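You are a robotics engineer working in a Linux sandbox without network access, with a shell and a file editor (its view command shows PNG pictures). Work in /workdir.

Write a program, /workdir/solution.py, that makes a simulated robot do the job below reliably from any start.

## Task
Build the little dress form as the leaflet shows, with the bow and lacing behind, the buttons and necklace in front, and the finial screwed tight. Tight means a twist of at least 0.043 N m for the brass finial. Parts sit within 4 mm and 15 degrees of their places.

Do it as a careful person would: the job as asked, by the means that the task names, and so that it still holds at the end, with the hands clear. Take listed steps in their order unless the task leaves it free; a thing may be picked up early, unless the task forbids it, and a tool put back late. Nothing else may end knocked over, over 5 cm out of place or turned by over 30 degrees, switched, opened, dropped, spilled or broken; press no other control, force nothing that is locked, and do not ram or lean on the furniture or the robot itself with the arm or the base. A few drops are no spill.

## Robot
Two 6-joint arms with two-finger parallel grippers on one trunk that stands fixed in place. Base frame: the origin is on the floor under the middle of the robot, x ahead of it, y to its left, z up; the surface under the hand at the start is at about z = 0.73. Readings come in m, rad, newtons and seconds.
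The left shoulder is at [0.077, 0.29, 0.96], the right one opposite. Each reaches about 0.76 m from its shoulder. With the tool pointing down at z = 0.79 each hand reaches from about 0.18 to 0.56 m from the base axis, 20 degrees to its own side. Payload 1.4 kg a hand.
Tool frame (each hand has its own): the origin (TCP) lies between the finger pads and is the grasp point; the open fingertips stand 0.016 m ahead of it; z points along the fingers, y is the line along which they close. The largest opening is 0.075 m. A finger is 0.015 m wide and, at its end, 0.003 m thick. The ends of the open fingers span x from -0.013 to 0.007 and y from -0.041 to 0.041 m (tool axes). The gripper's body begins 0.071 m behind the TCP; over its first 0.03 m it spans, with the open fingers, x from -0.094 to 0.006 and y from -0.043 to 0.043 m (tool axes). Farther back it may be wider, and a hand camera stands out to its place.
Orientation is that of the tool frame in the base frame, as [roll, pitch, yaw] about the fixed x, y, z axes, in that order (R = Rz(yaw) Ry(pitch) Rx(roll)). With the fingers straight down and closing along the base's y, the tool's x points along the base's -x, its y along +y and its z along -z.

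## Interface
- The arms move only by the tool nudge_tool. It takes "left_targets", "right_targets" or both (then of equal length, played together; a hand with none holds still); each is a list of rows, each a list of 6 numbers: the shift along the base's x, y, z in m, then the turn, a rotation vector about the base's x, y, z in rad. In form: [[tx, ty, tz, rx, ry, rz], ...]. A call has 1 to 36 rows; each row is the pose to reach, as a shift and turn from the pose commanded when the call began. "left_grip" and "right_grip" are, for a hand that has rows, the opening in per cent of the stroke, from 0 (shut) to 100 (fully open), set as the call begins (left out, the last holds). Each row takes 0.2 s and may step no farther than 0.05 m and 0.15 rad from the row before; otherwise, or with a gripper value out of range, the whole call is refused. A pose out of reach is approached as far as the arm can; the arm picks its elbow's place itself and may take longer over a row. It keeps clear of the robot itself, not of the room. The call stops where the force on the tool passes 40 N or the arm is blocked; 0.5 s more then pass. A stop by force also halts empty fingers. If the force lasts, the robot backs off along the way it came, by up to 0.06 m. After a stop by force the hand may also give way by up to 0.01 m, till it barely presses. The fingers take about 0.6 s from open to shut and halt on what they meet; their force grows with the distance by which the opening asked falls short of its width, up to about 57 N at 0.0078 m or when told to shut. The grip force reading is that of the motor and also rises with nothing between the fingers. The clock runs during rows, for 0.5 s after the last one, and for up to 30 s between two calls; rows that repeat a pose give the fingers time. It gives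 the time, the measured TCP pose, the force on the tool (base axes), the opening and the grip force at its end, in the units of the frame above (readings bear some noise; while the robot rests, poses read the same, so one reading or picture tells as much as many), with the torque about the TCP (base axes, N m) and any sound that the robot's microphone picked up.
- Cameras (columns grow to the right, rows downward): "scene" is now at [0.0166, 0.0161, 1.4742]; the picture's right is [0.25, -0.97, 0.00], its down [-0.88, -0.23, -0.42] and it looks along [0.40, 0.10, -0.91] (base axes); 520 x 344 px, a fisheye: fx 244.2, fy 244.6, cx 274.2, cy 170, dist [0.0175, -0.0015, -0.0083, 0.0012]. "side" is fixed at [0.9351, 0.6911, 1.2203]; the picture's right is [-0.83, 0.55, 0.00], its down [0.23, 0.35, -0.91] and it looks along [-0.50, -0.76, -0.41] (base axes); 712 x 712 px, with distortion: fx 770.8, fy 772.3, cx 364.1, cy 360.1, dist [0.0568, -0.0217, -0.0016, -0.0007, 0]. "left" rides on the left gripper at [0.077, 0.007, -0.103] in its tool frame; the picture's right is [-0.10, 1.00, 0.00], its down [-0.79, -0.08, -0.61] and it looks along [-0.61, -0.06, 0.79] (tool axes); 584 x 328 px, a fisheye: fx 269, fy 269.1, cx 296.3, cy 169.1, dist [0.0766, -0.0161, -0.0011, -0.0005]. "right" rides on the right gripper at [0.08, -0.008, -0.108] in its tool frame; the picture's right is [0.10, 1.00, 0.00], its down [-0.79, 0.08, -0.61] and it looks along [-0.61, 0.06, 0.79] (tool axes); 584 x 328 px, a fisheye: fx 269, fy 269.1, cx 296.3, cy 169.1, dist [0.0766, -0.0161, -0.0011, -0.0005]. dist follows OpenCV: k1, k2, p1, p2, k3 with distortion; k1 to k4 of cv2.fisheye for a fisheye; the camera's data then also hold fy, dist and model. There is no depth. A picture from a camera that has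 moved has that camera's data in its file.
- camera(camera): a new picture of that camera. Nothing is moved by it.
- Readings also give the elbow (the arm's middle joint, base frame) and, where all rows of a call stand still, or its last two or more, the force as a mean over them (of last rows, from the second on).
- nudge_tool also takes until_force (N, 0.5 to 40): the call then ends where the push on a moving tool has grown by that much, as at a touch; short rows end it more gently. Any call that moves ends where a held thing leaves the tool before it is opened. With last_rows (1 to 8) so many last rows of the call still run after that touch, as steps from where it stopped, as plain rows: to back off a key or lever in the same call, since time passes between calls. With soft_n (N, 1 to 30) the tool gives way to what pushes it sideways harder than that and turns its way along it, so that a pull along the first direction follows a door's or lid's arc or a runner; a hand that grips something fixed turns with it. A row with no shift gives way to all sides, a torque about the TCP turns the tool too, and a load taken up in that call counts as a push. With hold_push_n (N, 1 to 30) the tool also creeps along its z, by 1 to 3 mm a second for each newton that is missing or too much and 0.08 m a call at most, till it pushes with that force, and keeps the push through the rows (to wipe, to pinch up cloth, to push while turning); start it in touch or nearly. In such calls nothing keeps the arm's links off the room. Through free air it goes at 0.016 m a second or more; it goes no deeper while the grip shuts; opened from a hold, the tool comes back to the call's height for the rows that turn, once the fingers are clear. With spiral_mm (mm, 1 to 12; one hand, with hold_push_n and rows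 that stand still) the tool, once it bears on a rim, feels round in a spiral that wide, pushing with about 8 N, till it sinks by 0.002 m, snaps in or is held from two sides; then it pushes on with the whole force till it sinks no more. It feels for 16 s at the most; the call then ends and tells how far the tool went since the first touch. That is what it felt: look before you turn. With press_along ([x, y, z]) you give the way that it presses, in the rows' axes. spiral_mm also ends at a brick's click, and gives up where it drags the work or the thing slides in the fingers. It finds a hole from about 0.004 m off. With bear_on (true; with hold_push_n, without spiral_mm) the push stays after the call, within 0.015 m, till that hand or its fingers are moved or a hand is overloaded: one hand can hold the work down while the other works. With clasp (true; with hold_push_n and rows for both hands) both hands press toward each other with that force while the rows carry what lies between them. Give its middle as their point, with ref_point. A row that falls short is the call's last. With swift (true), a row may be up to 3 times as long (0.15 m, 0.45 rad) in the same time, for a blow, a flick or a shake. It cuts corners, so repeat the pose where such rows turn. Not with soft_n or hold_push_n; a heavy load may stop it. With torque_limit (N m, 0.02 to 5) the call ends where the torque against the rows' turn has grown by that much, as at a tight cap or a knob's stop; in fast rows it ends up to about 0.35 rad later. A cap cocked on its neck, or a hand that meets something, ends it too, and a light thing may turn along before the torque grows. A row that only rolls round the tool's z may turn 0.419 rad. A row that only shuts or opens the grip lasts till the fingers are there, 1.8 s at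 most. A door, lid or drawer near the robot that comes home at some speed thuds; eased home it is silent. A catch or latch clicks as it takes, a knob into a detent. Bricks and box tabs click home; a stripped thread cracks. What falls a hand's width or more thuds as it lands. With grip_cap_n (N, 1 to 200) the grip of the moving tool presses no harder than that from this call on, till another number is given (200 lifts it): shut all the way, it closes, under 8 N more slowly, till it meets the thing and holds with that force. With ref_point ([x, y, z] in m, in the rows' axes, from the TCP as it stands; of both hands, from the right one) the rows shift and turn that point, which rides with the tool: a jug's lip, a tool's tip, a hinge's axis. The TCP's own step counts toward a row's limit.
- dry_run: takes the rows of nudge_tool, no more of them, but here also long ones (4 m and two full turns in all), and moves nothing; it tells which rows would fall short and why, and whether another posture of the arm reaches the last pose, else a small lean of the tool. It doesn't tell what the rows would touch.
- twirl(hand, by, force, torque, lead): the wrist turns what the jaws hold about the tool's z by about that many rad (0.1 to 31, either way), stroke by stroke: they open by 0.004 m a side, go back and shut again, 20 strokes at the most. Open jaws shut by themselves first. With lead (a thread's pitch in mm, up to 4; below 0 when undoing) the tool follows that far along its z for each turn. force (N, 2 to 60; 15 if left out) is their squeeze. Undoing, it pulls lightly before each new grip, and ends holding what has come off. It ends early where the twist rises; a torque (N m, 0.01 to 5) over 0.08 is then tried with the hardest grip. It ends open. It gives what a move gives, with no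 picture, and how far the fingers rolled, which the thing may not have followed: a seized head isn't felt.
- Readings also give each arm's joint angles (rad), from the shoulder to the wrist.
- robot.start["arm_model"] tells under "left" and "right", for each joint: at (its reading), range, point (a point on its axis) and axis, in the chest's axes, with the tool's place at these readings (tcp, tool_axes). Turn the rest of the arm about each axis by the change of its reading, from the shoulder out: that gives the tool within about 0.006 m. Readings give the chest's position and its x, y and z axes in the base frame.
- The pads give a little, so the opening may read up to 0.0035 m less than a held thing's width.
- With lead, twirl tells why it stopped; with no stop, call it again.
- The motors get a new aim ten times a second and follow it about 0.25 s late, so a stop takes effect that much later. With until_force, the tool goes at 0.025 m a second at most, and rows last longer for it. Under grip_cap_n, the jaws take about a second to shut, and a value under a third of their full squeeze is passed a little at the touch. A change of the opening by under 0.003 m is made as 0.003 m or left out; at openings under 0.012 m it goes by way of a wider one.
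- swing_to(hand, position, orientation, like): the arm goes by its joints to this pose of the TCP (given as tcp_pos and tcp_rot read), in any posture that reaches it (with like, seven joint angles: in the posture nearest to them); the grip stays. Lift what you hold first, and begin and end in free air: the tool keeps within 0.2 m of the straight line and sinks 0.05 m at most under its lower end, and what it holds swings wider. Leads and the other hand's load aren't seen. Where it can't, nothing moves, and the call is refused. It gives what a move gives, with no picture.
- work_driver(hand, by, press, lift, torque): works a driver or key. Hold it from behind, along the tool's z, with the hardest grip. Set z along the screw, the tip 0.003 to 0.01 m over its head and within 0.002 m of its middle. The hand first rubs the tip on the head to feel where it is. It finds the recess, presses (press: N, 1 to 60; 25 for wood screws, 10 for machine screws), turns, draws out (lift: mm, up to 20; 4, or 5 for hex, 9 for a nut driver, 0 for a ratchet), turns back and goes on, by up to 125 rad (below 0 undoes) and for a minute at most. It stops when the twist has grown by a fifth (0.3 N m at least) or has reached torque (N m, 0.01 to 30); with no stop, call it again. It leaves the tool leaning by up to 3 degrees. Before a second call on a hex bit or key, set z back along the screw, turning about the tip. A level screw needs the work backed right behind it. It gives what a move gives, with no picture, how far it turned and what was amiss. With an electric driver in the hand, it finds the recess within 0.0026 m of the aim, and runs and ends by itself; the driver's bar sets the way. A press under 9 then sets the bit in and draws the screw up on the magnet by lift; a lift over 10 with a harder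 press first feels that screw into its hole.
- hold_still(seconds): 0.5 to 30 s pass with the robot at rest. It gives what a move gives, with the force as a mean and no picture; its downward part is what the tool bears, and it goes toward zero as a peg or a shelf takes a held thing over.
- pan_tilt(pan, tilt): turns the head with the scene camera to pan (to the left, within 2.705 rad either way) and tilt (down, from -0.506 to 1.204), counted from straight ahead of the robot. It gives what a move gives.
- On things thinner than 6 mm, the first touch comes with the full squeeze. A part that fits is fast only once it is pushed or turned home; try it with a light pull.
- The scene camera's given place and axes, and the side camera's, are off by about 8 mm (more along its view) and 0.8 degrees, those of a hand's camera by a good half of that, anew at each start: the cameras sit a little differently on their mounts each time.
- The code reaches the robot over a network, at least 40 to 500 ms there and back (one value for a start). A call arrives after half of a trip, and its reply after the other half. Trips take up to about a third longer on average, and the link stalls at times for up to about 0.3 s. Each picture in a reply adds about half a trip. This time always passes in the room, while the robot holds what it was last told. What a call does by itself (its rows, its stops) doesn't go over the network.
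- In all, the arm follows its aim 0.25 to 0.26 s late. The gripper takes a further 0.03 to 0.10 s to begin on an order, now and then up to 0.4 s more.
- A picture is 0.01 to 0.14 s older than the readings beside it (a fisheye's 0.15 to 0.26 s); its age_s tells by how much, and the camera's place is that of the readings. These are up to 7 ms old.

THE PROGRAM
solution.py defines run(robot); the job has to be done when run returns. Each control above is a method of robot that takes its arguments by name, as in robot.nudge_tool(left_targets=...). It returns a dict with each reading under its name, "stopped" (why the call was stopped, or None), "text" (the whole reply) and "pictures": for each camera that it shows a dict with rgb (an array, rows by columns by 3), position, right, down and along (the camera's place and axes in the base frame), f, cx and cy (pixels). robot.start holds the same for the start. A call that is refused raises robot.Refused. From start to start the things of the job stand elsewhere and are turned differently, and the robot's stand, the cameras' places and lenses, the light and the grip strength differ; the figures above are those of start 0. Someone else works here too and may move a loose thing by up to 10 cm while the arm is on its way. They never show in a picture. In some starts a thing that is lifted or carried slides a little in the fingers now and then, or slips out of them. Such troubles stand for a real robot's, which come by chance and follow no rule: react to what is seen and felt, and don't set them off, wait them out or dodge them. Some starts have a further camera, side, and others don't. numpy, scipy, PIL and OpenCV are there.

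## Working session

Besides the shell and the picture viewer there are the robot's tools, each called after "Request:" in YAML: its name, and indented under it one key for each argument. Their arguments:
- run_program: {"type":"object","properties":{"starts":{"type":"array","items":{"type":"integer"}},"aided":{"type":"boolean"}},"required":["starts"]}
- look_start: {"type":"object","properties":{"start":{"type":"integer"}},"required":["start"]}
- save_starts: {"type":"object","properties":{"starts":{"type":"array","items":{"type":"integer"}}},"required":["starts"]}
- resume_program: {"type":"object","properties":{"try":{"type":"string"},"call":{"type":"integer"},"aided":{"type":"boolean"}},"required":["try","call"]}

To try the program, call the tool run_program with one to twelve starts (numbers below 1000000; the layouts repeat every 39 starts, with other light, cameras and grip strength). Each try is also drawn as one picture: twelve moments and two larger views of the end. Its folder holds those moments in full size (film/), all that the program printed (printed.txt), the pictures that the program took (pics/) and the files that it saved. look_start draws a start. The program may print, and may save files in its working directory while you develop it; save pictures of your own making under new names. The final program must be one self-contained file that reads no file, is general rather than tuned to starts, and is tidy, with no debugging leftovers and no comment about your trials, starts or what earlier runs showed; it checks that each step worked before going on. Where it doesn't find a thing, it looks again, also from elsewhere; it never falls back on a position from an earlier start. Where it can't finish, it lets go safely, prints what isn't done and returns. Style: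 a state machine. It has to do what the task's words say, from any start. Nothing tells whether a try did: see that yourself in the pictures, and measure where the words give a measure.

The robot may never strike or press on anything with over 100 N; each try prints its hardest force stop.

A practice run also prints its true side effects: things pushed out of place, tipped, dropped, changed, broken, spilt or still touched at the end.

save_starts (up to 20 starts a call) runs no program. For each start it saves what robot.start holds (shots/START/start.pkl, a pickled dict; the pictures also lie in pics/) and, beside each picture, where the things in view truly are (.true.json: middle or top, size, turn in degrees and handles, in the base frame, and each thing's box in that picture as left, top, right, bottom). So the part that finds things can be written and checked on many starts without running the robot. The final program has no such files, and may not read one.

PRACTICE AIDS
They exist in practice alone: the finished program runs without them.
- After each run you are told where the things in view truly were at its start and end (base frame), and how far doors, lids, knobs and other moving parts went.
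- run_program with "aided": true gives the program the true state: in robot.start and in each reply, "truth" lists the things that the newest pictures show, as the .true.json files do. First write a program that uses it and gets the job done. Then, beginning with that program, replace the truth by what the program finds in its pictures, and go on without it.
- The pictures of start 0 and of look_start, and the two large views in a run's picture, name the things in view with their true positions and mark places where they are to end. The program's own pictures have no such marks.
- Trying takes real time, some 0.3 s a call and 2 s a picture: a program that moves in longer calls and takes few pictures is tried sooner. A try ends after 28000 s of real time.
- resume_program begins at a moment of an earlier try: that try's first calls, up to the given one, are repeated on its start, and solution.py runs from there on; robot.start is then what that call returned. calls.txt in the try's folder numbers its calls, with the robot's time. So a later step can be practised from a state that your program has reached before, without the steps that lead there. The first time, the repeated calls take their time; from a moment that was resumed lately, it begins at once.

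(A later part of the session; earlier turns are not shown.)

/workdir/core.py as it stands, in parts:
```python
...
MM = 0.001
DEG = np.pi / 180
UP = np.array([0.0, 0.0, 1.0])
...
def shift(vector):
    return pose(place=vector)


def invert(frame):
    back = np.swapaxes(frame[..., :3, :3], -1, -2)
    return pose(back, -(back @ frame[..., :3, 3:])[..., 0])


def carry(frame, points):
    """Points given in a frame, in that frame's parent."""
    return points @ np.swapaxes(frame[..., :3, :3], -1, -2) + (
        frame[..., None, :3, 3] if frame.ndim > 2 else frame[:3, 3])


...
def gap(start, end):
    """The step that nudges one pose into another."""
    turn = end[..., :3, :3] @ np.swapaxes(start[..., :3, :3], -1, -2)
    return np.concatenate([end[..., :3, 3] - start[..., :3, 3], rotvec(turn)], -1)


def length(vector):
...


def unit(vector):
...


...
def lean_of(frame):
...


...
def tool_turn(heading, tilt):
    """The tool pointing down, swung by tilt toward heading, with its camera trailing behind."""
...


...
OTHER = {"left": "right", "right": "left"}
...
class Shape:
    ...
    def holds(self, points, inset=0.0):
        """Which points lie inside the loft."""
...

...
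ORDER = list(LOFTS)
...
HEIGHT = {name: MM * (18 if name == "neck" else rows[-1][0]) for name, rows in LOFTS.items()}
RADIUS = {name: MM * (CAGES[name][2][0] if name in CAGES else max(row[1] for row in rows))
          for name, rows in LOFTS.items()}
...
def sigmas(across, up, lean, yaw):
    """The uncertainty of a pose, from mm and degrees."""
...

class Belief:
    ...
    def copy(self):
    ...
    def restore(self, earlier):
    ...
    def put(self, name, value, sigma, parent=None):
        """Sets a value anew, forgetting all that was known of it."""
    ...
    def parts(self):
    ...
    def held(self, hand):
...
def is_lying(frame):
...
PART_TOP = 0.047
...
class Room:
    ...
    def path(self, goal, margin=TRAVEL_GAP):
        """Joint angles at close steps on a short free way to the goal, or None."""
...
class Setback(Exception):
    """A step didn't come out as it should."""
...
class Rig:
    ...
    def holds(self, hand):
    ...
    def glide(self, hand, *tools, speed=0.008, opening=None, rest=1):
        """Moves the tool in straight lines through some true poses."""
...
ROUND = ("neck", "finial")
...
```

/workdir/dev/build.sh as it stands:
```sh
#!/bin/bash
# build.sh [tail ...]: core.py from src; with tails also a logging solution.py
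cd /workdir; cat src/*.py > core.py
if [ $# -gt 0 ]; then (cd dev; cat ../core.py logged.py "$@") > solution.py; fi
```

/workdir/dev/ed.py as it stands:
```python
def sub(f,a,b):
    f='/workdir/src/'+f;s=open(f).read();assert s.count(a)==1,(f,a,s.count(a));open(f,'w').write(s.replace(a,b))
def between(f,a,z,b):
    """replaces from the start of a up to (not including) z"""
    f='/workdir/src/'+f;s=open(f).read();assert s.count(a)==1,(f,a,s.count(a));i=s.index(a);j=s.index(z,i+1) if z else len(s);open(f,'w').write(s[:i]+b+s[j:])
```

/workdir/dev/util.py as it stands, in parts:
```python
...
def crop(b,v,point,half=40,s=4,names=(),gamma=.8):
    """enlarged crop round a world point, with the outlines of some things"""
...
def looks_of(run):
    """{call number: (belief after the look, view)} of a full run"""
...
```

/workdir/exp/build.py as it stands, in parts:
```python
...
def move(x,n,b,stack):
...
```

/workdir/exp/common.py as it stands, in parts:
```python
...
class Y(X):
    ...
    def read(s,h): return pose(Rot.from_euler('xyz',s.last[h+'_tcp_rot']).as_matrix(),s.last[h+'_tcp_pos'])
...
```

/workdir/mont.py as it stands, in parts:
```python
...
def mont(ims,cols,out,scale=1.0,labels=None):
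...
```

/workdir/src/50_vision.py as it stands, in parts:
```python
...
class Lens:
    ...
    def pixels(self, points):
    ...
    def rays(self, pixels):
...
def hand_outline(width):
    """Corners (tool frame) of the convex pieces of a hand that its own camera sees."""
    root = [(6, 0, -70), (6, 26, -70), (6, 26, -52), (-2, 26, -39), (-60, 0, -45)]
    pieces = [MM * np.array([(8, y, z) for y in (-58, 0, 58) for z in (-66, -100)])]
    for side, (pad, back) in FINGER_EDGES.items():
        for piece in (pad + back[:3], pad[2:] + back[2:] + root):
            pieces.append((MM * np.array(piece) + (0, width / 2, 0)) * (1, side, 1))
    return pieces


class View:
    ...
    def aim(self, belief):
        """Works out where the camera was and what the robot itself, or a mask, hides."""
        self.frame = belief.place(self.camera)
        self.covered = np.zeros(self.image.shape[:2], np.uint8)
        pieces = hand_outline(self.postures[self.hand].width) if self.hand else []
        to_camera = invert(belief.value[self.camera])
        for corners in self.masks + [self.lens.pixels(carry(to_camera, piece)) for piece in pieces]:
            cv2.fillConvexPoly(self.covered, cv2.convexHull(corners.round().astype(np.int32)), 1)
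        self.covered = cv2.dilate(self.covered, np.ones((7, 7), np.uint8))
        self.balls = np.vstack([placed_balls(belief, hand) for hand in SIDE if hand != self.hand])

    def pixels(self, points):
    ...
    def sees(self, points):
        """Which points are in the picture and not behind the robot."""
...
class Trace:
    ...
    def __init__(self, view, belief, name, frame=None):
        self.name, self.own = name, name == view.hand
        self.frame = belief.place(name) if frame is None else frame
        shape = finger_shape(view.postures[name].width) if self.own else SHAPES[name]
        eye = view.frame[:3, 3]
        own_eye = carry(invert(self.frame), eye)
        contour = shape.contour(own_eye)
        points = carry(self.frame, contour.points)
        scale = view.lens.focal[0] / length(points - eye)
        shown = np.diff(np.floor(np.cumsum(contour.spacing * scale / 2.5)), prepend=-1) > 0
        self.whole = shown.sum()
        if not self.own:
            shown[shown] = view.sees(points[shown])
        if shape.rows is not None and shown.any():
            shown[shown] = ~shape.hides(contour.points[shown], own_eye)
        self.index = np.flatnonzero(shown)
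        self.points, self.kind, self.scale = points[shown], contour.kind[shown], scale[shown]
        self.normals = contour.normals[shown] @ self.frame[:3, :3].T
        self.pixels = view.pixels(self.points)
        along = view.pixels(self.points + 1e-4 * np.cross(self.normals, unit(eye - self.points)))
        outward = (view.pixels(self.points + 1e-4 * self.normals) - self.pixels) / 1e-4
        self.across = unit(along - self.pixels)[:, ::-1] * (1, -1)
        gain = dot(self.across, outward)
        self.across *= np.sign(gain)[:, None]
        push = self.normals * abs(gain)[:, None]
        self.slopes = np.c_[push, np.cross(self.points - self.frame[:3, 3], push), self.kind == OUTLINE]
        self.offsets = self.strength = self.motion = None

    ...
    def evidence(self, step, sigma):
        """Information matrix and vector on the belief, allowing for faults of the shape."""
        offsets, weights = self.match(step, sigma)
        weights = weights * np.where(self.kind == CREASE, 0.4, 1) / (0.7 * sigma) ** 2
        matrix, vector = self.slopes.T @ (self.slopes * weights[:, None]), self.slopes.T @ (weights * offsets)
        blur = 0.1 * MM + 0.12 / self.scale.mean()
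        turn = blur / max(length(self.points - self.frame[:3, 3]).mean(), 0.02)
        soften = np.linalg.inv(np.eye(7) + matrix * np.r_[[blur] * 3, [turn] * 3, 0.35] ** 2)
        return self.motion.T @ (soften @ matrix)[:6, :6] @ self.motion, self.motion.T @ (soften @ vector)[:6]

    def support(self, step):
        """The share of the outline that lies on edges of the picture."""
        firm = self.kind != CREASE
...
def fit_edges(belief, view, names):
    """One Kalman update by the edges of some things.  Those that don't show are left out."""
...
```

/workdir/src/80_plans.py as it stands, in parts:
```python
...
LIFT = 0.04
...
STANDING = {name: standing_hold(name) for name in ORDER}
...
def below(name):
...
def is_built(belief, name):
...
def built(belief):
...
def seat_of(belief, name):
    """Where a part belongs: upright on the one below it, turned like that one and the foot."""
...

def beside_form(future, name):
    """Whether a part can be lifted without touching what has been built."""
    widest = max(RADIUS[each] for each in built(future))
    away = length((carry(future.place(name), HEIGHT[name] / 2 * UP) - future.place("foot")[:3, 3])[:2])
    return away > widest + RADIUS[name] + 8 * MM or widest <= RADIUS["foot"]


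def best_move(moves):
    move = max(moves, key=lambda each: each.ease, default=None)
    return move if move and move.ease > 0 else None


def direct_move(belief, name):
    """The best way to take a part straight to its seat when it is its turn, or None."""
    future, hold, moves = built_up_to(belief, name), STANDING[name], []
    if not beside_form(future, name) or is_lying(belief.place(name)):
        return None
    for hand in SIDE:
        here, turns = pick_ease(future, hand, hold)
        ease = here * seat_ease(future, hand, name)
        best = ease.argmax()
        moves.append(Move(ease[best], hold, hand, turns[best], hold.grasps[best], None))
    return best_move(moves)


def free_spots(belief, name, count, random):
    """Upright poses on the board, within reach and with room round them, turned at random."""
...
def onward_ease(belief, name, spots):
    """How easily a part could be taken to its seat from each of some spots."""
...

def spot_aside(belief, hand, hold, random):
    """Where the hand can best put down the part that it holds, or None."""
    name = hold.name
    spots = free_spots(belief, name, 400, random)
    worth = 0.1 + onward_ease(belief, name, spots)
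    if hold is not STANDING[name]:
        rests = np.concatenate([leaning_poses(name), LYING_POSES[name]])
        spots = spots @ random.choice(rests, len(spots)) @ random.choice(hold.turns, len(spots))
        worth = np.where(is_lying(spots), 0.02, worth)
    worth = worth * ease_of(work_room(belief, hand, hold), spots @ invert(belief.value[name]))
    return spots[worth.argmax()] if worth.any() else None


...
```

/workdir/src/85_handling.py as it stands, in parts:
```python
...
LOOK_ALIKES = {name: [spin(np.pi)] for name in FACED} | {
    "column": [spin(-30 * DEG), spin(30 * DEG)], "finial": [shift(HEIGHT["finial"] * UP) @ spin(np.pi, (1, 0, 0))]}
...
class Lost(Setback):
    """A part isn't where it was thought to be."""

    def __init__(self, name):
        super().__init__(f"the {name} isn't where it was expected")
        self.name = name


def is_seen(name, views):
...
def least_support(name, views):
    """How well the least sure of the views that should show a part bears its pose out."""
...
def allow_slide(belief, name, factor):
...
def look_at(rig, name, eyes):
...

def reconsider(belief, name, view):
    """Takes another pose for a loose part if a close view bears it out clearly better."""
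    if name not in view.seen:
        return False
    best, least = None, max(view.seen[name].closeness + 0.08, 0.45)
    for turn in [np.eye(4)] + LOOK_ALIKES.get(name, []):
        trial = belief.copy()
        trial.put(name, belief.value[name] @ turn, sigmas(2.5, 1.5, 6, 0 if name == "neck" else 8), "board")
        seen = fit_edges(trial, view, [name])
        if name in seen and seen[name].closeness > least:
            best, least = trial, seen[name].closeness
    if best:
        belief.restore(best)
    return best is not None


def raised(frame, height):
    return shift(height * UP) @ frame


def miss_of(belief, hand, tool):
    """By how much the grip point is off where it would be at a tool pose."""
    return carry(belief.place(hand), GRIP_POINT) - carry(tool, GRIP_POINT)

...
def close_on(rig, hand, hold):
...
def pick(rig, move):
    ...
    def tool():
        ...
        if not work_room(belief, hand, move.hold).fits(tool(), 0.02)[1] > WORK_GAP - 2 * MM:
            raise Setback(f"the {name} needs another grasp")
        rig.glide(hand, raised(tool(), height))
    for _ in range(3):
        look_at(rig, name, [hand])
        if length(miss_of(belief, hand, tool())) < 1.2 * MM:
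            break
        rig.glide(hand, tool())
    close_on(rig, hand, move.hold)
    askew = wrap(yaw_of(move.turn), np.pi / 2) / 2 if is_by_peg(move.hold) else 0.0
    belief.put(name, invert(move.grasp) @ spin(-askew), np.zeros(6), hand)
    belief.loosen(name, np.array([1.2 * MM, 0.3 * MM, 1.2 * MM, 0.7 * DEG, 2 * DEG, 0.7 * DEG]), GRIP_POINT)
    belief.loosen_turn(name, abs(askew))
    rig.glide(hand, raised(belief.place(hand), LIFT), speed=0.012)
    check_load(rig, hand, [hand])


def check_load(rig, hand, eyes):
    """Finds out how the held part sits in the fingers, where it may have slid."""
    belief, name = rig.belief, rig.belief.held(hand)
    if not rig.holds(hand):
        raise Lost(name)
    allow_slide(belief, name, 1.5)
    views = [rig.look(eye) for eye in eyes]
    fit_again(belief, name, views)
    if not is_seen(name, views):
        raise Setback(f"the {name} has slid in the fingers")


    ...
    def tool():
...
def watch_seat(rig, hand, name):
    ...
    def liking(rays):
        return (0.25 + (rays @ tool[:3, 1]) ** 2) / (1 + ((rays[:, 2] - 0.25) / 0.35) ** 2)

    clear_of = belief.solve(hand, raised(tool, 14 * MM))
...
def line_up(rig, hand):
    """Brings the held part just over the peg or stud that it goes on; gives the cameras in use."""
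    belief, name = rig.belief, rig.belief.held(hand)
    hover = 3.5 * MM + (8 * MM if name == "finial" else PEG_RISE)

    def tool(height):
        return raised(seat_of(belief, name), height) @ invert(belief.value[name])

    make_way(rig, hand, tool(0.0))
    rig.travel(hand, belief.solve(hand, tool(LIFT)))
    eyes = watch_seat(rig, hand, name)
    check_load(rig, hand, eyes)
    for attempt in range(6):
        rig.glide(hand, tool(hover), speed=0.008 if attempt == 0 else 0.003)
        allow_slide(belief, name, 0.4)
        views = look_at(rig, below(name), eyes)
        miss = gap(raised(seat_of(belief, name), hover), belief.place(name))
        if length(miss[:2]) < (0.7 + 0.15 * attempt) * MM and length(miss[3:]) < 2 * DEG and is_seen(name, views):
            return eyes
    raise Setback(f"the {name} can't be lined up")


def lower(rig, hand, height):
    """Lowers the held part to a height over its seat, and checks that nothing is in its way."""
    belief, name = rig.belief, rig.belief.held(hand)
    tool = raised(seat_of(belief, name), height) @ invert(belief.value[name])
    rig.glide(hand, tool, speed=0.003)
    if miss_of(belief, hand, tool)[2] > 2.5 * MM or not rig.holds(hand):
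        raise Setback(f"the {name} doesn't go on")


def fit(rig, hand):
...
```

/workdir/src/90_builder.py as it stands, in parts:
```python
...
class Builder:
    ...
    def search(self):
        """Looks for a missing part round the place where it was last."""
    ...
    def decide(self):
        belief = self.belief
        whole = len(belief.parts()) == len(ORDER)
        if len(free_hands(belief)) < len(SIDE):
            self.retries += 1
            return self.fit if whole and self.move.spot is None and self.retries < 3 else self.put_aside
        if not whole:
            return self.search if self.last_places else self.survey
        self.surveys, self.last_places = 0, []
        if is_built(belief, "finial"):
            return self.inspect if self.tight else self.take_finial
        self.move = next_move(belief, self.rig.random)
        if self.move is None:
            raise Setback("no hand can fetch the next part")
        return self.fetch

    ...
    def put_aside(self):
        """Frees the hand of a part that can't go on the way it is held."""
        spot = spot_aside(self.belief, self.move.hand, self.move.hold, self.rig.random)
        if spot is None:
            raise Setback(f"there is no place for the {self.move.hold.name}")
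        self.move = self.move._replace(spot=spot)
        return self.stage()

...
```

```bash
cd /workdir/dev && cat > /tmp/e1.py <<'EOF'
from ed import *
between('85_handling.py','def reconsider(','def raised(','''def reconsider(belief, name, view):
    """Takes another pose for a loose part if a close view bears it out clearly better."""
    def refitted(turn):
        trial = belief.copy()
        trial.put(name, belief.value[name] @ turn, sigmas(2.5, 1.5, 6, 0 if name == "neck" else 8), "board")
        seen = fit_edges(trial, view, [name])
        return seen[name].closeness if name in seen else 0.0, trial

    if name not in view.seen:
        return False
    now, (closeness, trial) = view.seen[name], refitted(np.eye(4))
    best = trial if now.support < 0.75 and closeness > max(now.closeness + 0.1, 0.45) else None
    least = max(now.closeness, closeness, 0.35) + 0.14
    for turn in LOOK_ALIKES.get(name, []) if name != "finial" or is_lying(belief.value[name]) else []:
        closeness, trial = refitted(turn)
        if closeness > least:
            best, least = trial, closeness
    if best:
        belief.restore(best)
    return best is not None


''')
sub('85_handling.py','''    rig.glide(hand, tool, speed=0.003)
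    if miss_of(belief, hand, tool)[2] > 2.5 * MM or not rig.holds(hand):
''','''    rig.glide(hand, tool, speed=0.003)
    if 2 * MM < miss_of(belief, hand, tool)[2] < 4 * MM:
        rig.glide(hand, tool, speed=0.003)
    if miss_of(belief, hand, tool)[2] > 2.5 * MM or not rig.holds(hand):
''')
sub('50_vision.py','''        pieces = hand_outline(self.postures[self.hand].width) if self.hand else []
        to_camera = invert(belief.value[self.camera])
        for corners in self.masks + [self.lens.pixels(carry(to_camera, piece)) for piece in pieces]:
''','''        pieces = [carry(invert(self.frame) @ belief.place(hand), piece)
                  for hand in SIDE for piece in hand_outline(self.postures[hand].width)]
        for corners in self.masks + [self.lens.pixels(piece) for piece in pieces if piece[:, 2].min() > 0.02]:
''')
sub('50_vision.py','''of a hand that its own camera sees.''','''of a hand's front end.''')
sub('50_vision.py','''        self.pixels = view.pixels(self.points)
        along =''','''        self.pixels, self.sightline = view.pixels(self.points), self.frame[:3, 3] - eye
        along =''')
sub('50_vision.py','''        turn = blur / max(length(self.points - self.frame[:3, 3]).mean(), 0.02)
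        soften = np.linalg.inv(np.eye(7) + matrix * np.r_[[blur] * 3, [turn] * 3, 0.35] ** 2)
''','''        turn = blur / max(length(self.points - self.frame[:3, 3]).mean(), 0.02)
        faults = np.diag(np.r_[[blur] * 3, [turn] * 3, 0.35] ** 2)
        if self.name in ORDER:
            faults[:3, :3] += np.outer(self.sightline, self.sightline) * (blur / RADIUS[self.name]) ** 2
        soften = np.linalg.inv(np.eye(7) + matrix @ faults)
''')
sub('85_handling.py','''        allow_slide(belief, name, 0.4)
        views = look_at(rig, below(name), eyes)
        miss = gap(raised(seat_of(belief, name), hover), belief.place(name))
        if length(miss[:2]) < (0.7 + 0.15 * attempt) * MM and length(miss[3:]) < 2 * DEG and is_seen(name, views):
''','''        if not rig.holds(hand):
            raise Lost(name)
        allow_slide(belief, name, 0.4)
        views = look_at(rig, below(name), eyes)
        miss = gap(raised(seat_of(belief, name), hover), belief.place(name))
        sure = is_seen(name, views) and (attempt > 2 or least_support(name, views) > 0.6)
        if sure and length(miss[:2]) < (0.7 + 0.15 * attempt) * MM and length(miss[3:]) < 2 * DEG:
''')
between('80_plans.py','def beside_form(','def best_move(','''def way_out(belief, name):
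    """The level shift that a part on the board needs before it can be lifted past the built hoops."""
    away = (carry(belief.place(name), HEIGHT[name] / 2 * UP) - belief.place("foot")[:3, 3]) * (1, 1, 0)
    if not is_built(belief, "large hoop") or belief.value[name][2, 3] > PART_TOP:
        return np.zeros(3)
    return unit(away) * max(RADIUS["large hoop"] + RADIUS[name] + 8 * MM - length(away), 0.0)


''')
sub('80_plans.py','''    if not beside_form(future, name) or is_lying(belief.place(name)):
''','''    if way_out(future, name).any() or lean_of(belief.place(name)) > 1 or belief.value[name][2, 3] > PART_TOP:
''')
sub('80_plans.py','''lean_of(belief.place(name)) > 1 or''','''is_lying(belief.value[name]) or''')
sub('85_handling.py','''    close_on(rig, hand, move.hold)
    askew =''','''    close_on(rig, hand, move.hold)
    clear = shift(way_out(belief, name)) @ belief.place(hand)
    askew =''')
sub('85_handling.py','''    rig.glide(hand, raised(belief.place(hand), LIFT), speed=0.012)
    check_load(rig, hand, [hand])


def check_load''','''    rig.glide(hand, raised(clear, 5 * MM), raised(clear, LIFT), speed=0.012)
    check_load(rig, hand, [hand])


def check_load''')
between('80_plans.py','def spot_aside(','    if hold is not STANDING','''def spot_aside(belief, hand, hold, unsure, random):
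    """Where the hand can best put down its part, away from some places in doubt, or None."""
    name = hold.name
    spots = free_spots(belief, name, 400, random)
    worth = 0.1 + (onward_ease(belief, name, spots) if built(belief) else np.zeros(len(spots)))
    for place in unsure:
        worth *= (length(spots[:, :3, 3] - place) / (0.15 + RADIUS[name])).clip(0, 1) ** 8
''')
sub('90_builder.py','''spot_aside(self.belief, self.move.hand, self.move.hold, self.rig.random)''','''spot_aside(self.belief, self.move.hand, self.move.hold, self.last_places, self.rig.random)''')
sub('90_builder.py','''            raise Setback("no hand can fetch the next part")
''','''            raise Lost(ORDER[len(built(belief))], "is out of reach as it seems to lie")
''')
sub('85_handling.py','''    """A part isn't where it was thought to be."""

    def __init__(self, name):
        super().__init__(f"the {name} isn't where it was expected")
''','''    """A part has to be looked for again."""

    def __init__(self, name, why="isn't where it was expected"):
        super().__init__(f"the {name} {why}")
''')
EOF
python3 /tmp/e1.py && bash build.sh x_full.py && export OMP_NUM_THREADS=1 OPENBLAS_NUM_THREADS=1 && cat > s_watch.py <<'EOF'
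from util import *
import re
# support of the held part in the other hand's views, as logged and with the present code
rows={}
for run in sorted(os.path.basename(p) for q in sys.argv[1:] for p in glob.glob(f'/workdir/runs/{q}*')):
    Ls=looks_of(run);notes=open(f'/workdir/runs/{run}/notes.txt').read()
    for k,(b,v) in Ls.items():
        n=b.held(OTHER[v.hand])
        if not n: continue
        m=re.search(rf'\[{k} [^\n]*look [lr][^|]*? {n[:3]}:([\d.]+)/([\d.]+)/(\d+)',notes)
        b=b.copy();allow_slide(b,n,.4);s=fit_edges(b,v,[n]).get(n)
        if m: rows.setdefault(n,[]).append((float(m[1]),int(m[3]),s.support if s else np.nan,s.points if s else 0,run,k))
for n,r in rows.items():
    a=np.array([x[:4] for x in r]);print(n,len(a),'old',np.percentile(a[:,0],[0,10,50]),np.median(a[:,1]),'new',np.nanpercentile(a[:,2],[0,10,50]),np.percentile(a[:,3],[0,10,50]),[(x[4][4:],x[5]) for x in r if not x[2]>.6][:6])
EOF
time python3 s_watch.py 028
```

```text
Traceback (most recent call last):
  File "/tmp/e1.py", line 1, in <module>
    from ed import *
ModuleNotFoundError: No module named 'ed'
python3.13: can't open file '/workdir/dev/s_watch.py': [Errno 2] No such file or directory

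real	0m0.021s
user	0m0.017s
sys	0m0.004s
```

```bash
cd /workdir/dev && python3 - < /tmp/e1.py && bash build.sh x_full.py && export OMP_NUM_THREADS=1 OPENBLAS_NUM_THREADS=1 && cat > s_watch.py <<'EOF'
from util import *
import re
# support of the held part in the other hand's views, as logged and with the present code
rows={}
for run in sorted(os.path.basename(p) for q in sys.argv[1:] for p in glob.glob(f'/workdir/runs/{q}*')):
    Ls=looks_of(run);notes=open(f'/workdir/runs/{run}/notes.txt').read()
    for k,(b,v) in Ls.items():
        n=b.held(OTHER[v.hand])
        if not n: continue
        m=re.search(rf'\[{k} [^\n]*look [lr][^|]*? {n[:3]}:([\d.]+)/([\d.]+)/(\d+)',notes)
        b=b.copy();allow_slide(b,n,.4);s=fit_edges(b,v,[n]).get(n)
        if m: rows.setdefault(n,[]).append((float(m[1]),int(m[3]),s.support if s else np.nan,s.points if s else 0,run,k))
for n,r in rows.items():
    a=np.array([x[:4] for x in r]);print(n,len(a),'old',np.percentile(a[:,0],[0,10,50]),np.median(a[:,1]),'new',np.nanpercentile(a[:,2],[0,10,50]),np.percentile(a[:,3],[0,10,50]),[(x[4][4:],x[5]) for x in r if not x[2]>.6][:6])
EOF
time python3 s_watch.py 028
```

```text
column 33 old [0.81 0.85 0.93] 66.0 new [0.82 0.89 0.95] [32.  48.6 58. ] []
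large hoop 21 old [0.56 0.62 0.73] 329.0 new [0.59 0.62 0.74] [246. 286. 324.] [('start5', 89), ('start5', 97)]
middle hoop 16 old [0.56 0.61 0.66] 295.0 new [0.58 0.62 0.67] [162.  237.5 283.5] [('start2', 134)]
small hoop 28 old [0.62 0.68 0.72] 271.0 new [0.63 0.68 0.74] [188.  231.5 260.5] []
hip 19 old [0.71 0.71 0.93] 84.0 new [0.71 0.72 0.94] [53. 56. 70.] []
corset 16 old [0.89 0.91 0.94] 77.5 new [0.92 0.95 0.97] [61. 64. 67.] []
bust 16 old [0.82 0.86 0.92] 85.5 new [0.84 0.86 0.93] [64.  65.5 75.5] []
neck 24 old [0.17 0.41 0.73] 35.0 new [0.12 0.32 0.78] [11.  12.  17.5] [('start10', 306), ('start10', 309), ('start10', 327), ('start2', 283), ('start2', 292), ('start2', 304)]
finial 16 old [0.22 0.26 0.66] 31.0 new [0.01 0.07 0.26] [0. 0. 0.] [('start10', 373), ('start10', 376), ('start10', 379), ('start10', 382), ('start2', 332), ('start2', 335)]
real	0m10.833s
user	0m8.006s
sys	0m2.431s
```

```bash
cd /workdir/dev && export OMP_NUM_THREADS=1 && cat > /tmp/v1.py <<'EOF'
from util import *
ims=[];lab=[]
for run,name,ks in (('028_start10','neck',(306,309)),('028_start2','neck',(283,292)),('028_start10','finial',(373,382)),('028_start2','finial',(332,335))):
    Ls=looks_of(run)
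    for k in ks:
        b,v=Ls[k];p=carry(b.place(name),HEIGHT[name]/2*UP);im=crop(b,v,p,45,4,b.parts())
        u=v.pixels(p);M=np.array([[4,0,(45-u[0])*4],[0,4,(45-u[1])*4]]);m=cv2.warpAffine(v.covered,M,im.shape[:2]);im[cv2.morphologyEx(m,cv2.MORPH_GRADIENT,np.ones((2,2),np.uint8))>0]=(255,0,255)
        ims.append(im);lab.append(f'{run[4:]} {k}{v.hand[0]}')
mont(ims,4,'/tmp/v.png',labels=lab)
EOF
python3 - < /tmp/v1.py
```

```text
(no output)
```

View /tmp/v.png

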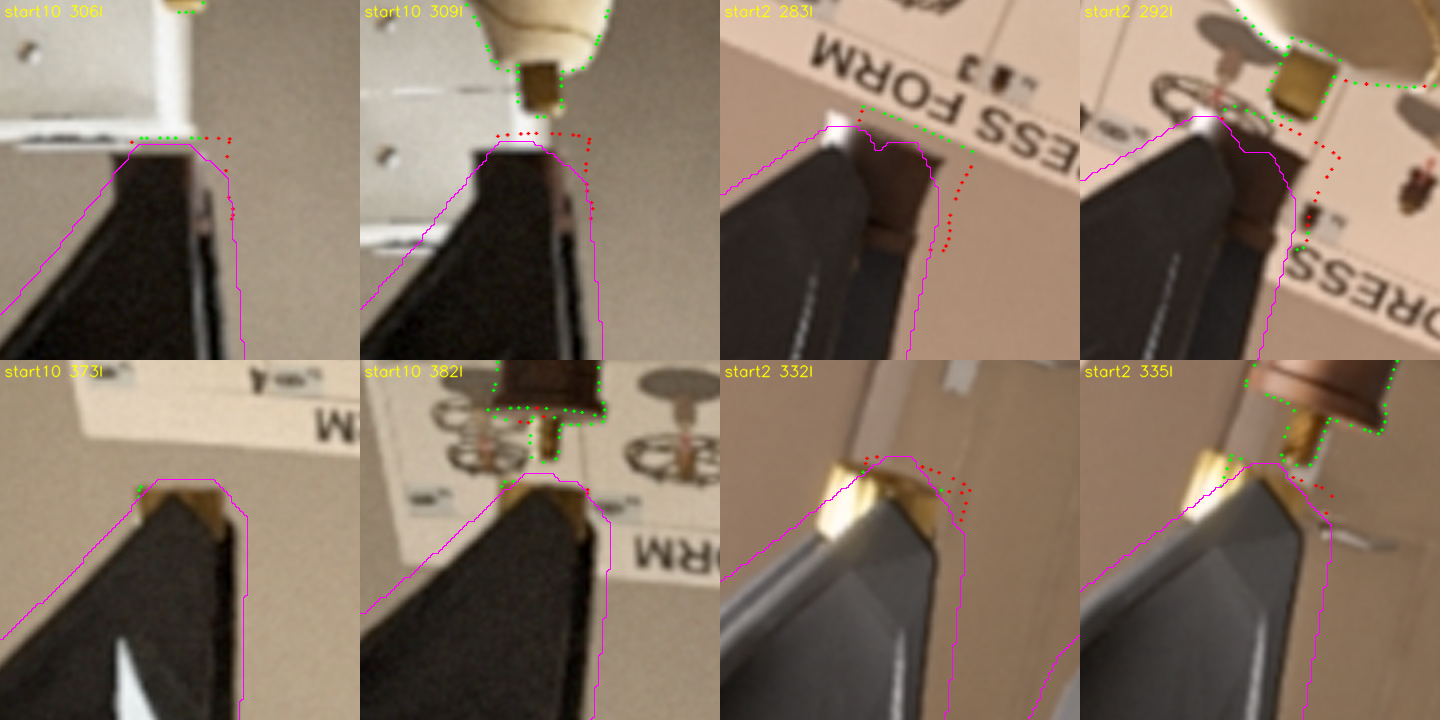

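```bash
cd /workdir/dev && python3 - <<'EOF'
from ed import *
between('50_vision.py','''        pieces = [carry(invert(self.frame) @ belief.place(hand), piece)''','''        self.balls = np.vstack([placed_balls''','''        masks = list(self.masks)
        for hand in SIDE:
            to_camera = invert(self.frame) @ belief.place(hand)
            aside = invert(to_camera)[1, 3]
            for piece in hand_outline(self.postures[hand].width):
                corners = carry(to_camera, piece)
                if corners[:, 2].min() > 0.02 and np.sign(piece[:, 1].sum()) * aside > -0.03:
                    masks.append(self.lens.pixels(corners))
        for corners in masks:
            cv2.fillConvexPoly(self.covered, cv2.convexHull(corners.round().astype(np.int32)), 1)
        self.covered = cv2.dilate(self.covered, np.ones((7, 7), np.uint8))
''')
sub('85_handling.py','''        return (0.25 + (rays @ tool[:3, 1]) ** 2) / (1 + ((rays[:, 2] - 0.25) / 0.35) ** 2)
''','''        past_finger = (1 + rays @ unit(np.cross(tool[:3, 1], UP))) ** 2 if name in ROUND else 1.0
        return past_finger * (0.25 + (rays @ tool[:3, 1]) ** 2) / (1 + ((rays[:, 2] - 0.25) / 0.35) ** 2)
''')
EOF
bash build.sh x_full.py; export OMP_NUM_THREADS=1 OPENBLAS_NUM_THREADS=1; python3 s_watch.py 028; python3 - <<'EOF'
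from util import *
T=tool_turn(0.,.7);print(T[:3,2],np.cross(T[:3,1],UP))
EOF
sed -i 's/b,v=Ls\[k\];/b,v=Ls[k];b=b.copy();allow_slide(b,name,3);fit_edges(b,Ls[k-1][1],[name]);print(fit_edges(b,v,[name]));/' /tmp/v1.py; python3 - < /tmp/v1.py
```

```text
column 33 old [0.81 0.85 0.93] 66.0 new [0.82 0.9  0.94] [32. 54. 59.] []
large hoop 21 old [0.56 0.62 0.73] 329.0 new [0.59 0.62 0.73] [256. 288. 324.] [('start5', 89), ('start5', 97)]
middle hoop 16 old [0.56 0.61 0.66] 295.0 new [0.58 0.62 0.67] [162. 238. 285.] [('start2', 134)]
small hoop 28 old [0.62 0.68 0.72] 271.0 new [0.63 0.69 0.74] [193.  234.5 263. ] []
hip 19 old [0.71 0.71 0.93] 84.0 new [0.74 0.75 0.94] [59.  62.6 72. ] []
corset 16 old [0.89 0.91 0.94] 77.5 new [0.9  0.94 0.97] [62.  65.  69.5] []
bust 16 old [0.82 0.86 0.92] 85.5 new [0.83 0.87 0.93] [65. 67. 76.] []
neck 24 old [0.17 0.41 0.73] 35.0 new [0.17 0.4  0.8 ] [12. 12. 21.] [('start10', 306), ('start10', 309), ('start10', 327), ('start2', 283), ('start2', 292), ('start2', 304)]
finial 16 old [0.22 0.26 0.66] 31.0 new [0.11 0.24 0.55] [0. 0. 8.] [('start10', 376), ('start10', 379), ('start10', 382), ('start2', 332), ('start2', 345), ('start2', 348)]
[ 0.64  0.   -0.76] [1. 0. 0.]
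{'neck': Sighting(support=np.float64(0.5608185831965802), closeness=np.float64(0.4094761260165955), points=21, share=np.float64(0.42857142857142855))}
{'neck': Sighting(support=np.float64(0.8122293936607278), closeness=np.float64(0.6661807706012041), points=9, share=np.float64(0.2))}
{'neck': Sighting(support=np.float64(0.9754168628513636), closeness=np.float64(0.827535089999389), points=26, share=np.float64(0.4406779661016949))}
{'neck': Sighting(support=np.float64(0.9824829772703466), closeness=np.float64(0.8269804406950266), points=28, share=np.float64(0.5283018867924528))}
{'finial': Sighting(support=np.float64(0.8045054143577994), closeness=np.float64(0.525622707802716), points=8, share=np.float64(0.14814814814814814))}
{}
{'finial': Sighting(support=np.float64(0.9024511782751502), closeness=np.float64(0.6800530635073158), points=22, share=np.float64(0.2894736842105263))}
{'finial': Sighting(support=np.float64(0.7076997866701898), closeness=np.float64(0.4538658757016048), points=12, share=np.float64(0.18181818181818182))}
```

View /tmp/v.png

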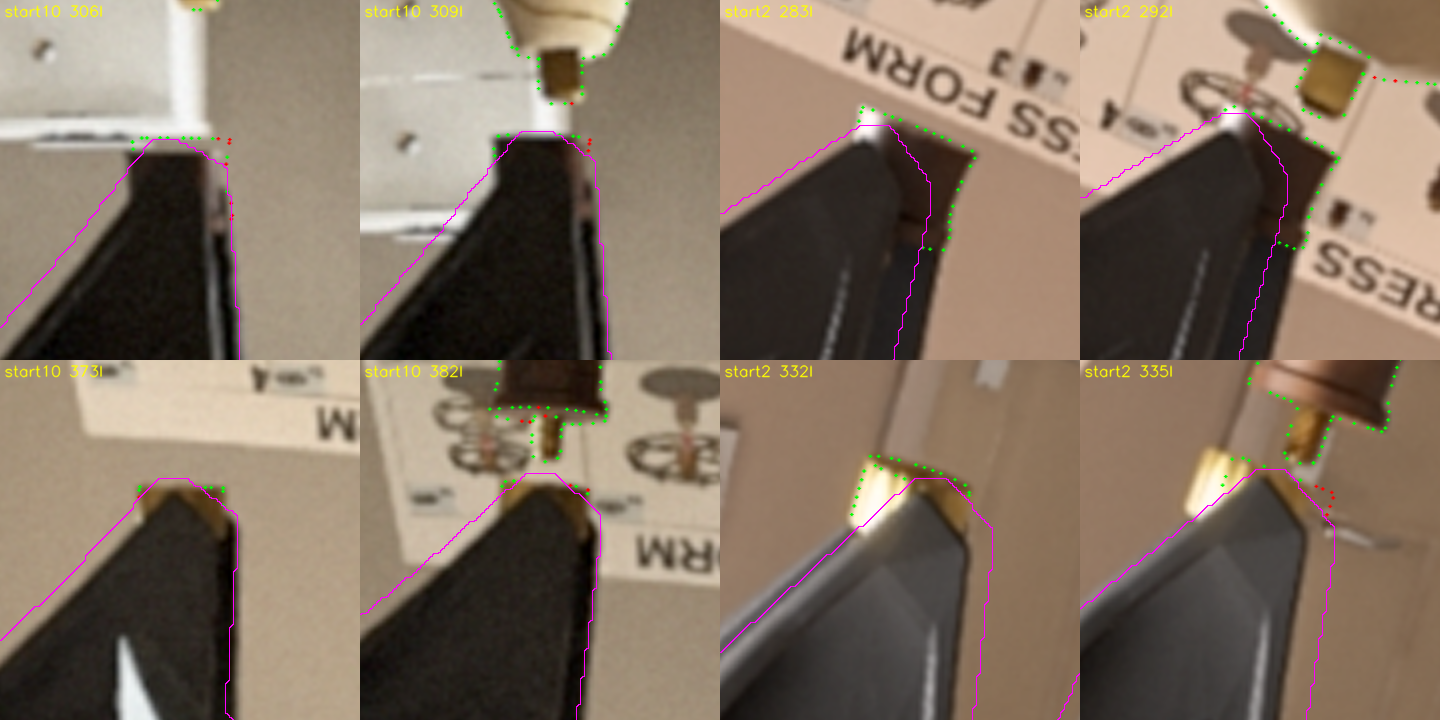

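Request:
run_program:
  starts: [1,52,56,65,76,39]
  aided: true

```text
start 1: the program ran to its end; ended at 825 s after 475 calls; force stops 0; side effects: none; picture: runs/029_start1/film.png
truly, at the start (base frame, m): cast foot middle [0.42, -0.05, 0.752], turned -90.0 degrees; turned column middle [0.337, -0.096, 0.759], turned -5.0 degrees; large skirt hoop middle [0.49, 0.145, 0.755], turned -75.0 degrees; middle skirt hoop middle [0.54, -0.28, 0.755], turned 168.0 degrees; small skirt hoop middle [0.355, 0.1, 0.755], turned -60.0 degrees; hip block middle [0.347, -0.161, 0.758], turned 135.0 degrees; corset block middle [0.532, -0.004, 0.76], turned -115.0 degrees; bust block middle [0.36, 0.275, 0.761], turned 175.0 degrees; neck piece middle [0.538, -0.153, 0.752], turned 31.0 degrees; brass finial middle [0.265, 0.0, 0.739], turned -34.0 degrees; teal project board middle [0.45, -0.05, 0.734], turned -90.0 degrees; dress form leaflet middle [0.72, -0.05, 0.863], turned -90.0 degrees
truly, at the end (base frame, m): cast foot middle [0.42, -0.05, 0.752], turned -90.0 degrees; turned column middle [0.42, -0.05, 0.775], turned -94.0 degrees; large skirt hoop middle [0.42, -0.05, 0.801], turned 177.0 degrees; middle skirt hoop middle [0.42, -0.05, 0.823], turned -178.0 degrees; small skirt hoop middle [0.42, -0.05, 0.845], turned -178.0 degrees; hip block middle [0.425, -0.05, 0.87], turned -88.0 degrees; corset block middle [0.417, -0.051, 0.9], turned -89.0 degrees; bust block middle [0.417, -0.051, 0.933], turned -87.0 degrees; neck piece middle [0.42, -0.051, 0.958], turned 90.0 degrees; brass finial middle [0.42, -0.051, 0.973], turned 60.0 degrees
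The dress form is built.

start 52: the program ran to its end; ended at 939 s after 529 calls; force stops 0; side effects: none; picture: runs/029_start52/film.png
truly, at the start (base frame, m): cast foot middle [0.474, -0.12, 0.752], turned -135.0 degrees; turned column middle [0.331, -0.167, 0.759], turned -79.0 degrees; large skirt hoop middle [0.661, -0.032, 0.755], turned -120.0 degrees; middle skirt hoop middle [0.392, -0.308, 0.755], turned -155.0 degrees; small skirt hoop middle [0.534, 0.032, 0.755], turned -105.0 degrees; hip block middle [0.393, -0.052, 0.758], turned -124.0 degrees; corset block middle [0.586, -0.167, 0.76], turned -160.0 degrees; bust block middle [0.595, 0.121, 0.761], turned -24.0 degrees; neck piece middle [0.513, -0.237, 0.752], turned -125.0 degrees; brass finial middle [0.444, 0.076, 0.739], turned 34.0 degrees; teal project board middle [0.495, -0.142, 0.734], turned -135.0 degrees; dress form leaflet middle [0.686, -0.332, 0.863], turned -135.0 degrees
truly, at the end (base frame, m): cast foot middle [0.474, -0.12, 0.752], turned -135.0 degrees; turned column middle [0.474, -0.12, 0.775], turned -47.0 degrees; large skirt hoop middle [0.473, -0.12, 0.801], turned 133.0 degrees; middle skirt hoop middle [0.473, -0.12, 0.823], turned 137.0 degrees; small skirt hoop middle [0.473, -0.12, 0.845], turned -133.0 degrees; hip block middle [0.476, -0.124, 0.87], turned -133.0 degrees; corset block middle [0.47, -0.119, 0.9], turned -135.0 degrees; bust block middle [0.469, -0.118, 0.933], turned -133.0 degrees; neck piece middle [0.472, -0.121, 0.958], turned -135.0 degrees; brass finial middle [0.472, -0.121, 0.973], turned -152.0 degrees
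The dress form is built.

start 56: the program ran to its end; ended at 745 s after 501 calls; force stops 0; side effects: none; picture: runs/029_start56/film.png
truly, at the start (base frame, m): cast foot middle [0.404, -0.112, 0.752], turned -134.0 degrees; turned column middle [0.288, -0.09, 0.759], turned 110.0 degrees; large skirt hoop middle [0.591, -0.022, 0.755], turned -119.0 degrees; middle skirt hoop middle [0.347, -0.295, 0.755], turned -146.0 degrees; small skirt hoop middle [0.463, 0.041, 0.755], turned -104.0 degrees; hip block middle [0.233, -0.201, 0.758], turned 26.0 degrees; corset block middle [0.517, -0.157, 0.76], turned -159.0 degrees; bust block middle [0.55, 0.181, 0.761], turned -9.0 degrees; neck piece middle [0.444, -0.228, 0.752], turned -124.0 degrees; brass finial middle [0.326, -0.006, 0.748], turned 44.0 degrees; teal project board middle [0.426, -0.133, 0.734], turned -134.0 degrees; dress form leaflet middle [0.63, -0.329, 0.863], turned -135.0 degrees
truly, at the end (base frame, m): cast foot middle [0.405, -0.112, 0.752], turned -135.0 degrees; turned column middle [0.404, -0.112, 0.775], turned -48.0 degrees; large skirt hoop middle [0.404, -0.112, 0.801], turned -138.0 degrees; middle skirt hoop middle [0.404, -0.112, 0.823], turned -133.0 degrees; small skirt hoop middle [0.404, -0.112, 0.845], turned -133.0 degrees; hip block middle [0.407, -0.115, 0.87], turned -133.0 degrees; corset block middle [0.401, -0.11, 0.9], turned -135.0 degrees; bust block middle [0.401, -0.11, 0.933], turned -133.0 degrees; neck piece middle [0.403, -0.113, 0.958], turned -135.0 degrees; brass finial middle [0.403, -0.113, 0.973], turned -77.0 degrees; teal project board middle [0.426, -0.133, 0.734], turned -134.0 degrees
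The dress form is built.

start 65: the program ran to its end; ended at 966 s after 559 calls; force stops 0; side effects: none; picture: runs/029_start65/film.png
truly, at the start (base frame, m): cast foot middle [0.474, -0.05, 0.752], turned -135.0 degrees; turned column middle [0.385, 0.044, 0.759], turned -101.0 degrees; large skirt hoop middle [0.661, 0.039, 0.755], turned -120.0 degrees; middle skirt hoop middle [0.397, -0.275, 0.755], turned -146.0 degrees; small skirt hoop middle [0.534, 0.102, 0.755], turned -105.0 degrees; hip block middle [0.34, -0.046, 0.758], turned -139.0 degrees; corset block middle [0.586, -0.096, 0.76], turned -160.0 degrees; bust block middle [0.702, 0.202, 0.761], turned -173.0 degrees; neck piece middle [0.513, -0.166, 0.752], turned -125.0 degrees; brass finial middle [0.468, 0.169, 0.739], turned 60.0 degrees; teal project board middle [0.495, -0.071, 0.734], turned -135.0 degrees; dress form leaflet middle [0.698, -0.261, 0.863], turned -137.0 degrees
truly, at the end (base frame, m): cast foot middle [0.474, -0.049, 0.752], turned -135.0 degrees; turned column middle [0.473, -0.049, 0.775], turned 134.0 degrees; large skirt hoop middle [0.473, -0.049, 0.801], turned -136.0 degrees; middle skirt hoop middle [0.473, -0.049, 0.823], turned -41.0 degrees; small skirt hoop middle [0.473, -0.049, 0.845], turned -132.0 degrees; hip block middle [0.476, -0.053, 0.87], turned -131.0 degrees; corset block middle [0.471, -0.047, 0.9], turned -135.0 degrees; bust block middle [0.47, -0.047, 0.933], turned -131.0 degrees; neck piece middle [0.473, -0.05, 0.958], turned -134.0 degrees; brass finial middle [0.473, -0.05, 0.973], turned -13.0 degrees
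Setback: the hip isn't where it was expected.
Setback: the finial isn't where it was expected.
The dress form is built.

start 76: the program ran to its end; ended at 1535 s after 780 calls; force stops 0; side effects: df neck on the floor; df finial on the floor; picture: runs/029_start76/film.png
truly, at the start (base frame, m): cast foot middle [0.403, -0.05, 0.752], turned -135.0 degrees; turned column middle [0.308, -0.006, 0.759], turned 34.0 degrees; large skirt hoop middle [0.59, 0.039, 0.755], turned -120.0 degrees; middle skirt hoop middle [0.312, -0.3, 0.755], turned -29.0 degrees; small skirt hoop middle [0.463, 0.102, 0.755], turned -105.0 degrees; hip block middle [0.269, -0.139, 0.758], turned -90.0 degrees; corset block middle [0.515, -0.096, 0.76], turned -160.0 degrees; bust block middle [0.537, 0.202, 0.761], turned 149.0 degrees; neck piece middle [0.378, -0.177, 0.752], turned -149.0 degrees; brass finial middle [0.308, 0.07, 0.739], turned -130.0 degrees; teal project board middle [0.424, -0.071, 0.734], turned -135.0 degrees; dress form leaflet middle [0.62, -0.268, 0.863], turned -134.0 degrees
truly, at the end (base frame, m): cast foot middle [0.403, -0.05, 0.752], turned -135.0 degrees; turned column middle [0.403, -0.043, 0.779], turned 43.0 degrees; large skirt hoop middle [0.403, -0.03, 0.804], turned -141.0 degrees; middle skirt hoop middle [0.403, -0.013, 0.822], turned -147.0 degrees; small skirt hoop middle [0.404, 0.011, 0.836], turned -162.0 degrees; hip block middle [0.397, 0.05, 0.76], turned 117.0 degrees; corset block middle [0.429, 0.139, 0.758], turned 177.0 degrees; bust block middle [0.344, 0.089, 0.749], turned 153.0 degrees; neck piece middle [0.181, 0.371, 0.012], turned 164.0 degrees; brass finial middle [0.177, 0.357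, 0.008], turned 110.0 degrees
Setback: the fingers missed the finial.
Setback: the fingers missed the finial.
Setback: the finial isn't where it was expected.
Setback: the finial isn't where it was expected.
Setback: the finial isn't where it was expected.
Not found: finial.
Not done: the finial isn't fitted.

start 39: the program ran to its end; ended at 1057 s after 636 calls; force stops 0; side effects: none; picture: runs/029_start39/film.png
truly, at the start (base frame, m): cast foot middle [0.509, -0.085, 0.752], turned -135.0 degrees; turned column middle [0.39, -0.062, 0.759], turned -11.0 degrees; large skirt hoop middle [0.697, 0.003, 0.755], turned -120.0 degrees; middle skirt hoop middle [0.428, -0.272, 0.755], turned -155.0 degrees; small skirt hoop middle [0.554, 0.12, 0.755], turned -47.0 degrees; hip block middle [0.337, -0.172, 0.758], turned 25.0 degrees; corset block middle [0.621, -0.132, 0.76], turned -160.0 degrees; bust block middle [0.725, 0.186, 0.761], turned 100.0 degrees; neck piece middle [0.45, -0.147, 0.752], turned -54.0 degrees; brass finial middle [0.441, 0.023, 0.748], turned -105.0 degrees; teal project board middle [0.53, -0.106, 0.734], turned -135.0 degrees
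truly, at the end (base frame, m): cast foot middle [0.509, -0.085, 0.752], turned -135.0 degrees; turned column middle [0.509, -0.085, 0.775], turned -47.0 degrees; large skirt hoop middle [0.51, -0.084, 0.801], turned -136.0 degrees; middle skirt hoop middle [0.51, -0.084, 0.823], turned -135.0 degrees; small skirt hoop middle [0.51, -0.084, 0.845], turned -135.0 degrees; hip block middle [0.513, -0.087, 0.87], turned -134.0 degrees; corset block middle [0.508, -0.082, 0.9], turned -137.0 degrees; bust block middle [0.507, -0.082, 0.933], turned -134.0 degrees; neck piece middle [0.51, -0.084, 0.958], turned -46.0 degrees; brass finial middle [0.51, -0.084, 0.973], turned -89.0 degrees
Setback: the finial needs another grasp.
Setback: the hip isn't where it was expected.
Setback: the hoops can't be made out.
Setback: the hoops can't be made out.
Setback: the hoops can't be made out.
The dress form is built.
```

```bash
cd /workdir/runs; grep -n "STATE\|found\|END" 029_start76/notes.txt | cut -c1-200 | awk '!/STATE screw/ || !s++' | head -90
```

```text
1:[0 t0 c1] STATE find_board 
6:[7 t10 c2] STATE survey 
19:[28 t44 c22] found foo:0.75 col:0.68 lar:0.71 mid:0.74 sma:0.76 hip:0.62 cor:0.69 bus:0.69 nec:0.80 fin:0.61
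20:[28 t44 c24] STATE decide 
21:[28 t44 c27] STATE fetch finial right ease 1.00 tilt 31 skew -30 spot [ 421.5 -185.8] lean 90
35:[41 t80 c28] STATE stage 
44:[49 t92 c29] STATE decide 
45:[49 t92 c30] STATE fetch finial right ease 0.30 tilt -29 skew 30 spot [ 427.2 -175.4] lean 21
55:[58 t103 c31] STATE stage 
64:[66 t115 c32] STATE decide 
65:[66 t115 c32] STATE fetch column left ease 1.00 tilt 30 skew 0 seat
76:[76 t130 c34] STATE fit 
101:[99 t152 c37] STATE decide 
102:[99 t152 c38] STATE fetch large hoop left ease 1.00 tilt 30 skew 0 seat
112:[108 t163 c39] STATE fit 
131:[125 t186 c41] STATE decide 
132:[125 t186 c41] STATE fetch middle hoop right ease 1.00 tilt 30 skew 0 seat
142:[134 t196 c43] STATE fit 
161:[151 t222 c45] STATE decide 
162:[151 t222 c45] STATE fetch small hoop left ease 1.00 tilt 30 skew 0 seat
173:[161 t237 c47] STATE fit 
191:[177 t255 c49] STATE decide 
192:[177 t255 c49] STATE fetch hip right ease 1.00 tilt 30 skew 0 seat
203:[187 t270 c51] STATE fit 
221:[203 t288 c53] STATE decide 
222:[203 t288 c53] STATE fetch corset right ease 1.00 tilt 30 skew 0 seat
232:[212 t298 c55] STATE fit 
248:[226 t318 c56] STATE decide 
249:[226 t318 c57] STATE fetch bust left ease 0.16 tilt 25 skew 10 seat
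263:[239 t332 c58] STATE fit 
288:[262 t357 c61] STATE decide 
289:[262 t357 c61] STATE fetch neck left ease 0.96 tilt 35 skew 15 seat
300:[272 t371 c62] STATE fit 
324:[293 t404 c65] STATE decide 
325:[293 t404 c65] STATE fetch finial right ease 0.90 tilt 35 skew -15 seat
335:[302 t414 c66] STATE fit 
348:[312 t439 c70] STATE screw 
526:[447 t670 c87] STATE recover the fingers missed the finial @close_on:1984 < take:2294 < screw:2527 < g:2621
529:[449 t672 c87] STATE decide 
530:[449 t672 c87] STATE take_finial 
547:[464 t690 c90] STATE recover the fingers missed the finial @close_on:1984 < take:2294 < take_finial:2517 < g:2621
550:[466 t693 c90] STATE decide 
551:[466 t693 c90] STATE take_finial 
558:[471 t701 c92] STATE recover the finial isn't where it was expected @confirm:1934 < look_at:1939 < come:2284 < take_finial:2516 < g:2621
561:[473 t707 c92] STATE examine 
572:[479 t720 c94] STATE decide 
573:[479 t720 c94] STATE search 
580:[489 t744 c98] found fin:0.33(MISSING)
581:[489 t744 c100] STATE decide 
582:[489 t744 c100] STATE survey 
596:[511 t788 c118] found fin:0.30(MISSING)
597:[511 t788 c121] STATE decide 
598:[511 t788 c121] STATE survey 
612:[533 t845 c141] found fin:0.29(MISSING)
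613:[533 t845 c144] STATE decide 
614:[533 t845 c144] STATE survey 
628:[555 t907 c158] found fin:0.29(MISSING)
629:[555 t907 c160] STATE decide 
630:[555 t907 c160] STATE survey 
644:[577 t963 c178] found fin:0.33
645:[577 t963 c181] STATE decide 
646:[577 t963 c181] STATE fetch finial right ease 0.89 tilt 40 skew 30 seat
649:[579 t989 c183] STATE recover the finial isn't where it was expected @confirm:1934 < pick:2018 < fetch:2487 < g:2621
651:[580 t992 c183] STATE examine 
652:[580 t992 c183] STATE decide 
653:[580 t992 c183] STATE search 
660:[590 t1015 c187] found fin:0.32(MISSING)
661:[590 t1015 c188] STATE decide 
662:[590 t1015 c188] STATE survey 
676:[612 t1062 c206] found fin:0.29(MISSING)
677:[612 t1062 c208] STATE decide 
678:[612 t1062 c208] STATE survey 
692:[634 t1118 c227] found fin:0.26(MISSING)
693:[634 t1118 c230] STATE decide 
694:[634 t1118 c230] STATE survey 
708:[656 t1175 c249] found fin:0.30(MISSING)
709:[656 t1175 c253] STATE decide 
710:[656 t1175 c253] STATE survey 
724:[678 t1236 c272] found fin:0.30
725:[678 t1236 c276] STATE decide 
726:[678 t1236 c278] STATE fetch finial left ease 0.37 tilt -15 skew -0 spot [446.1 104.7] lean 21
729:[680 t1264 c278] STATE recover the finial isn't where it was expected @confirm:1934 < pick:2018 < fetch:2487 < g:2621
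731:[681 t1266 c278] STATE examine 
732:[681 t1266 c278] STATE decide 
733:[681 t1266 c278] STATE search 
740:[691 t1287 c285] found fin:0.29(MISSING)
741:[691 t1287 c286] STATE decide 
742:[691 t1287 c286] STATE survey 
756:[713 t1336 c301] found fin:0.32(MISSING)
757:[713 t1336 c303] STATE decide 
```

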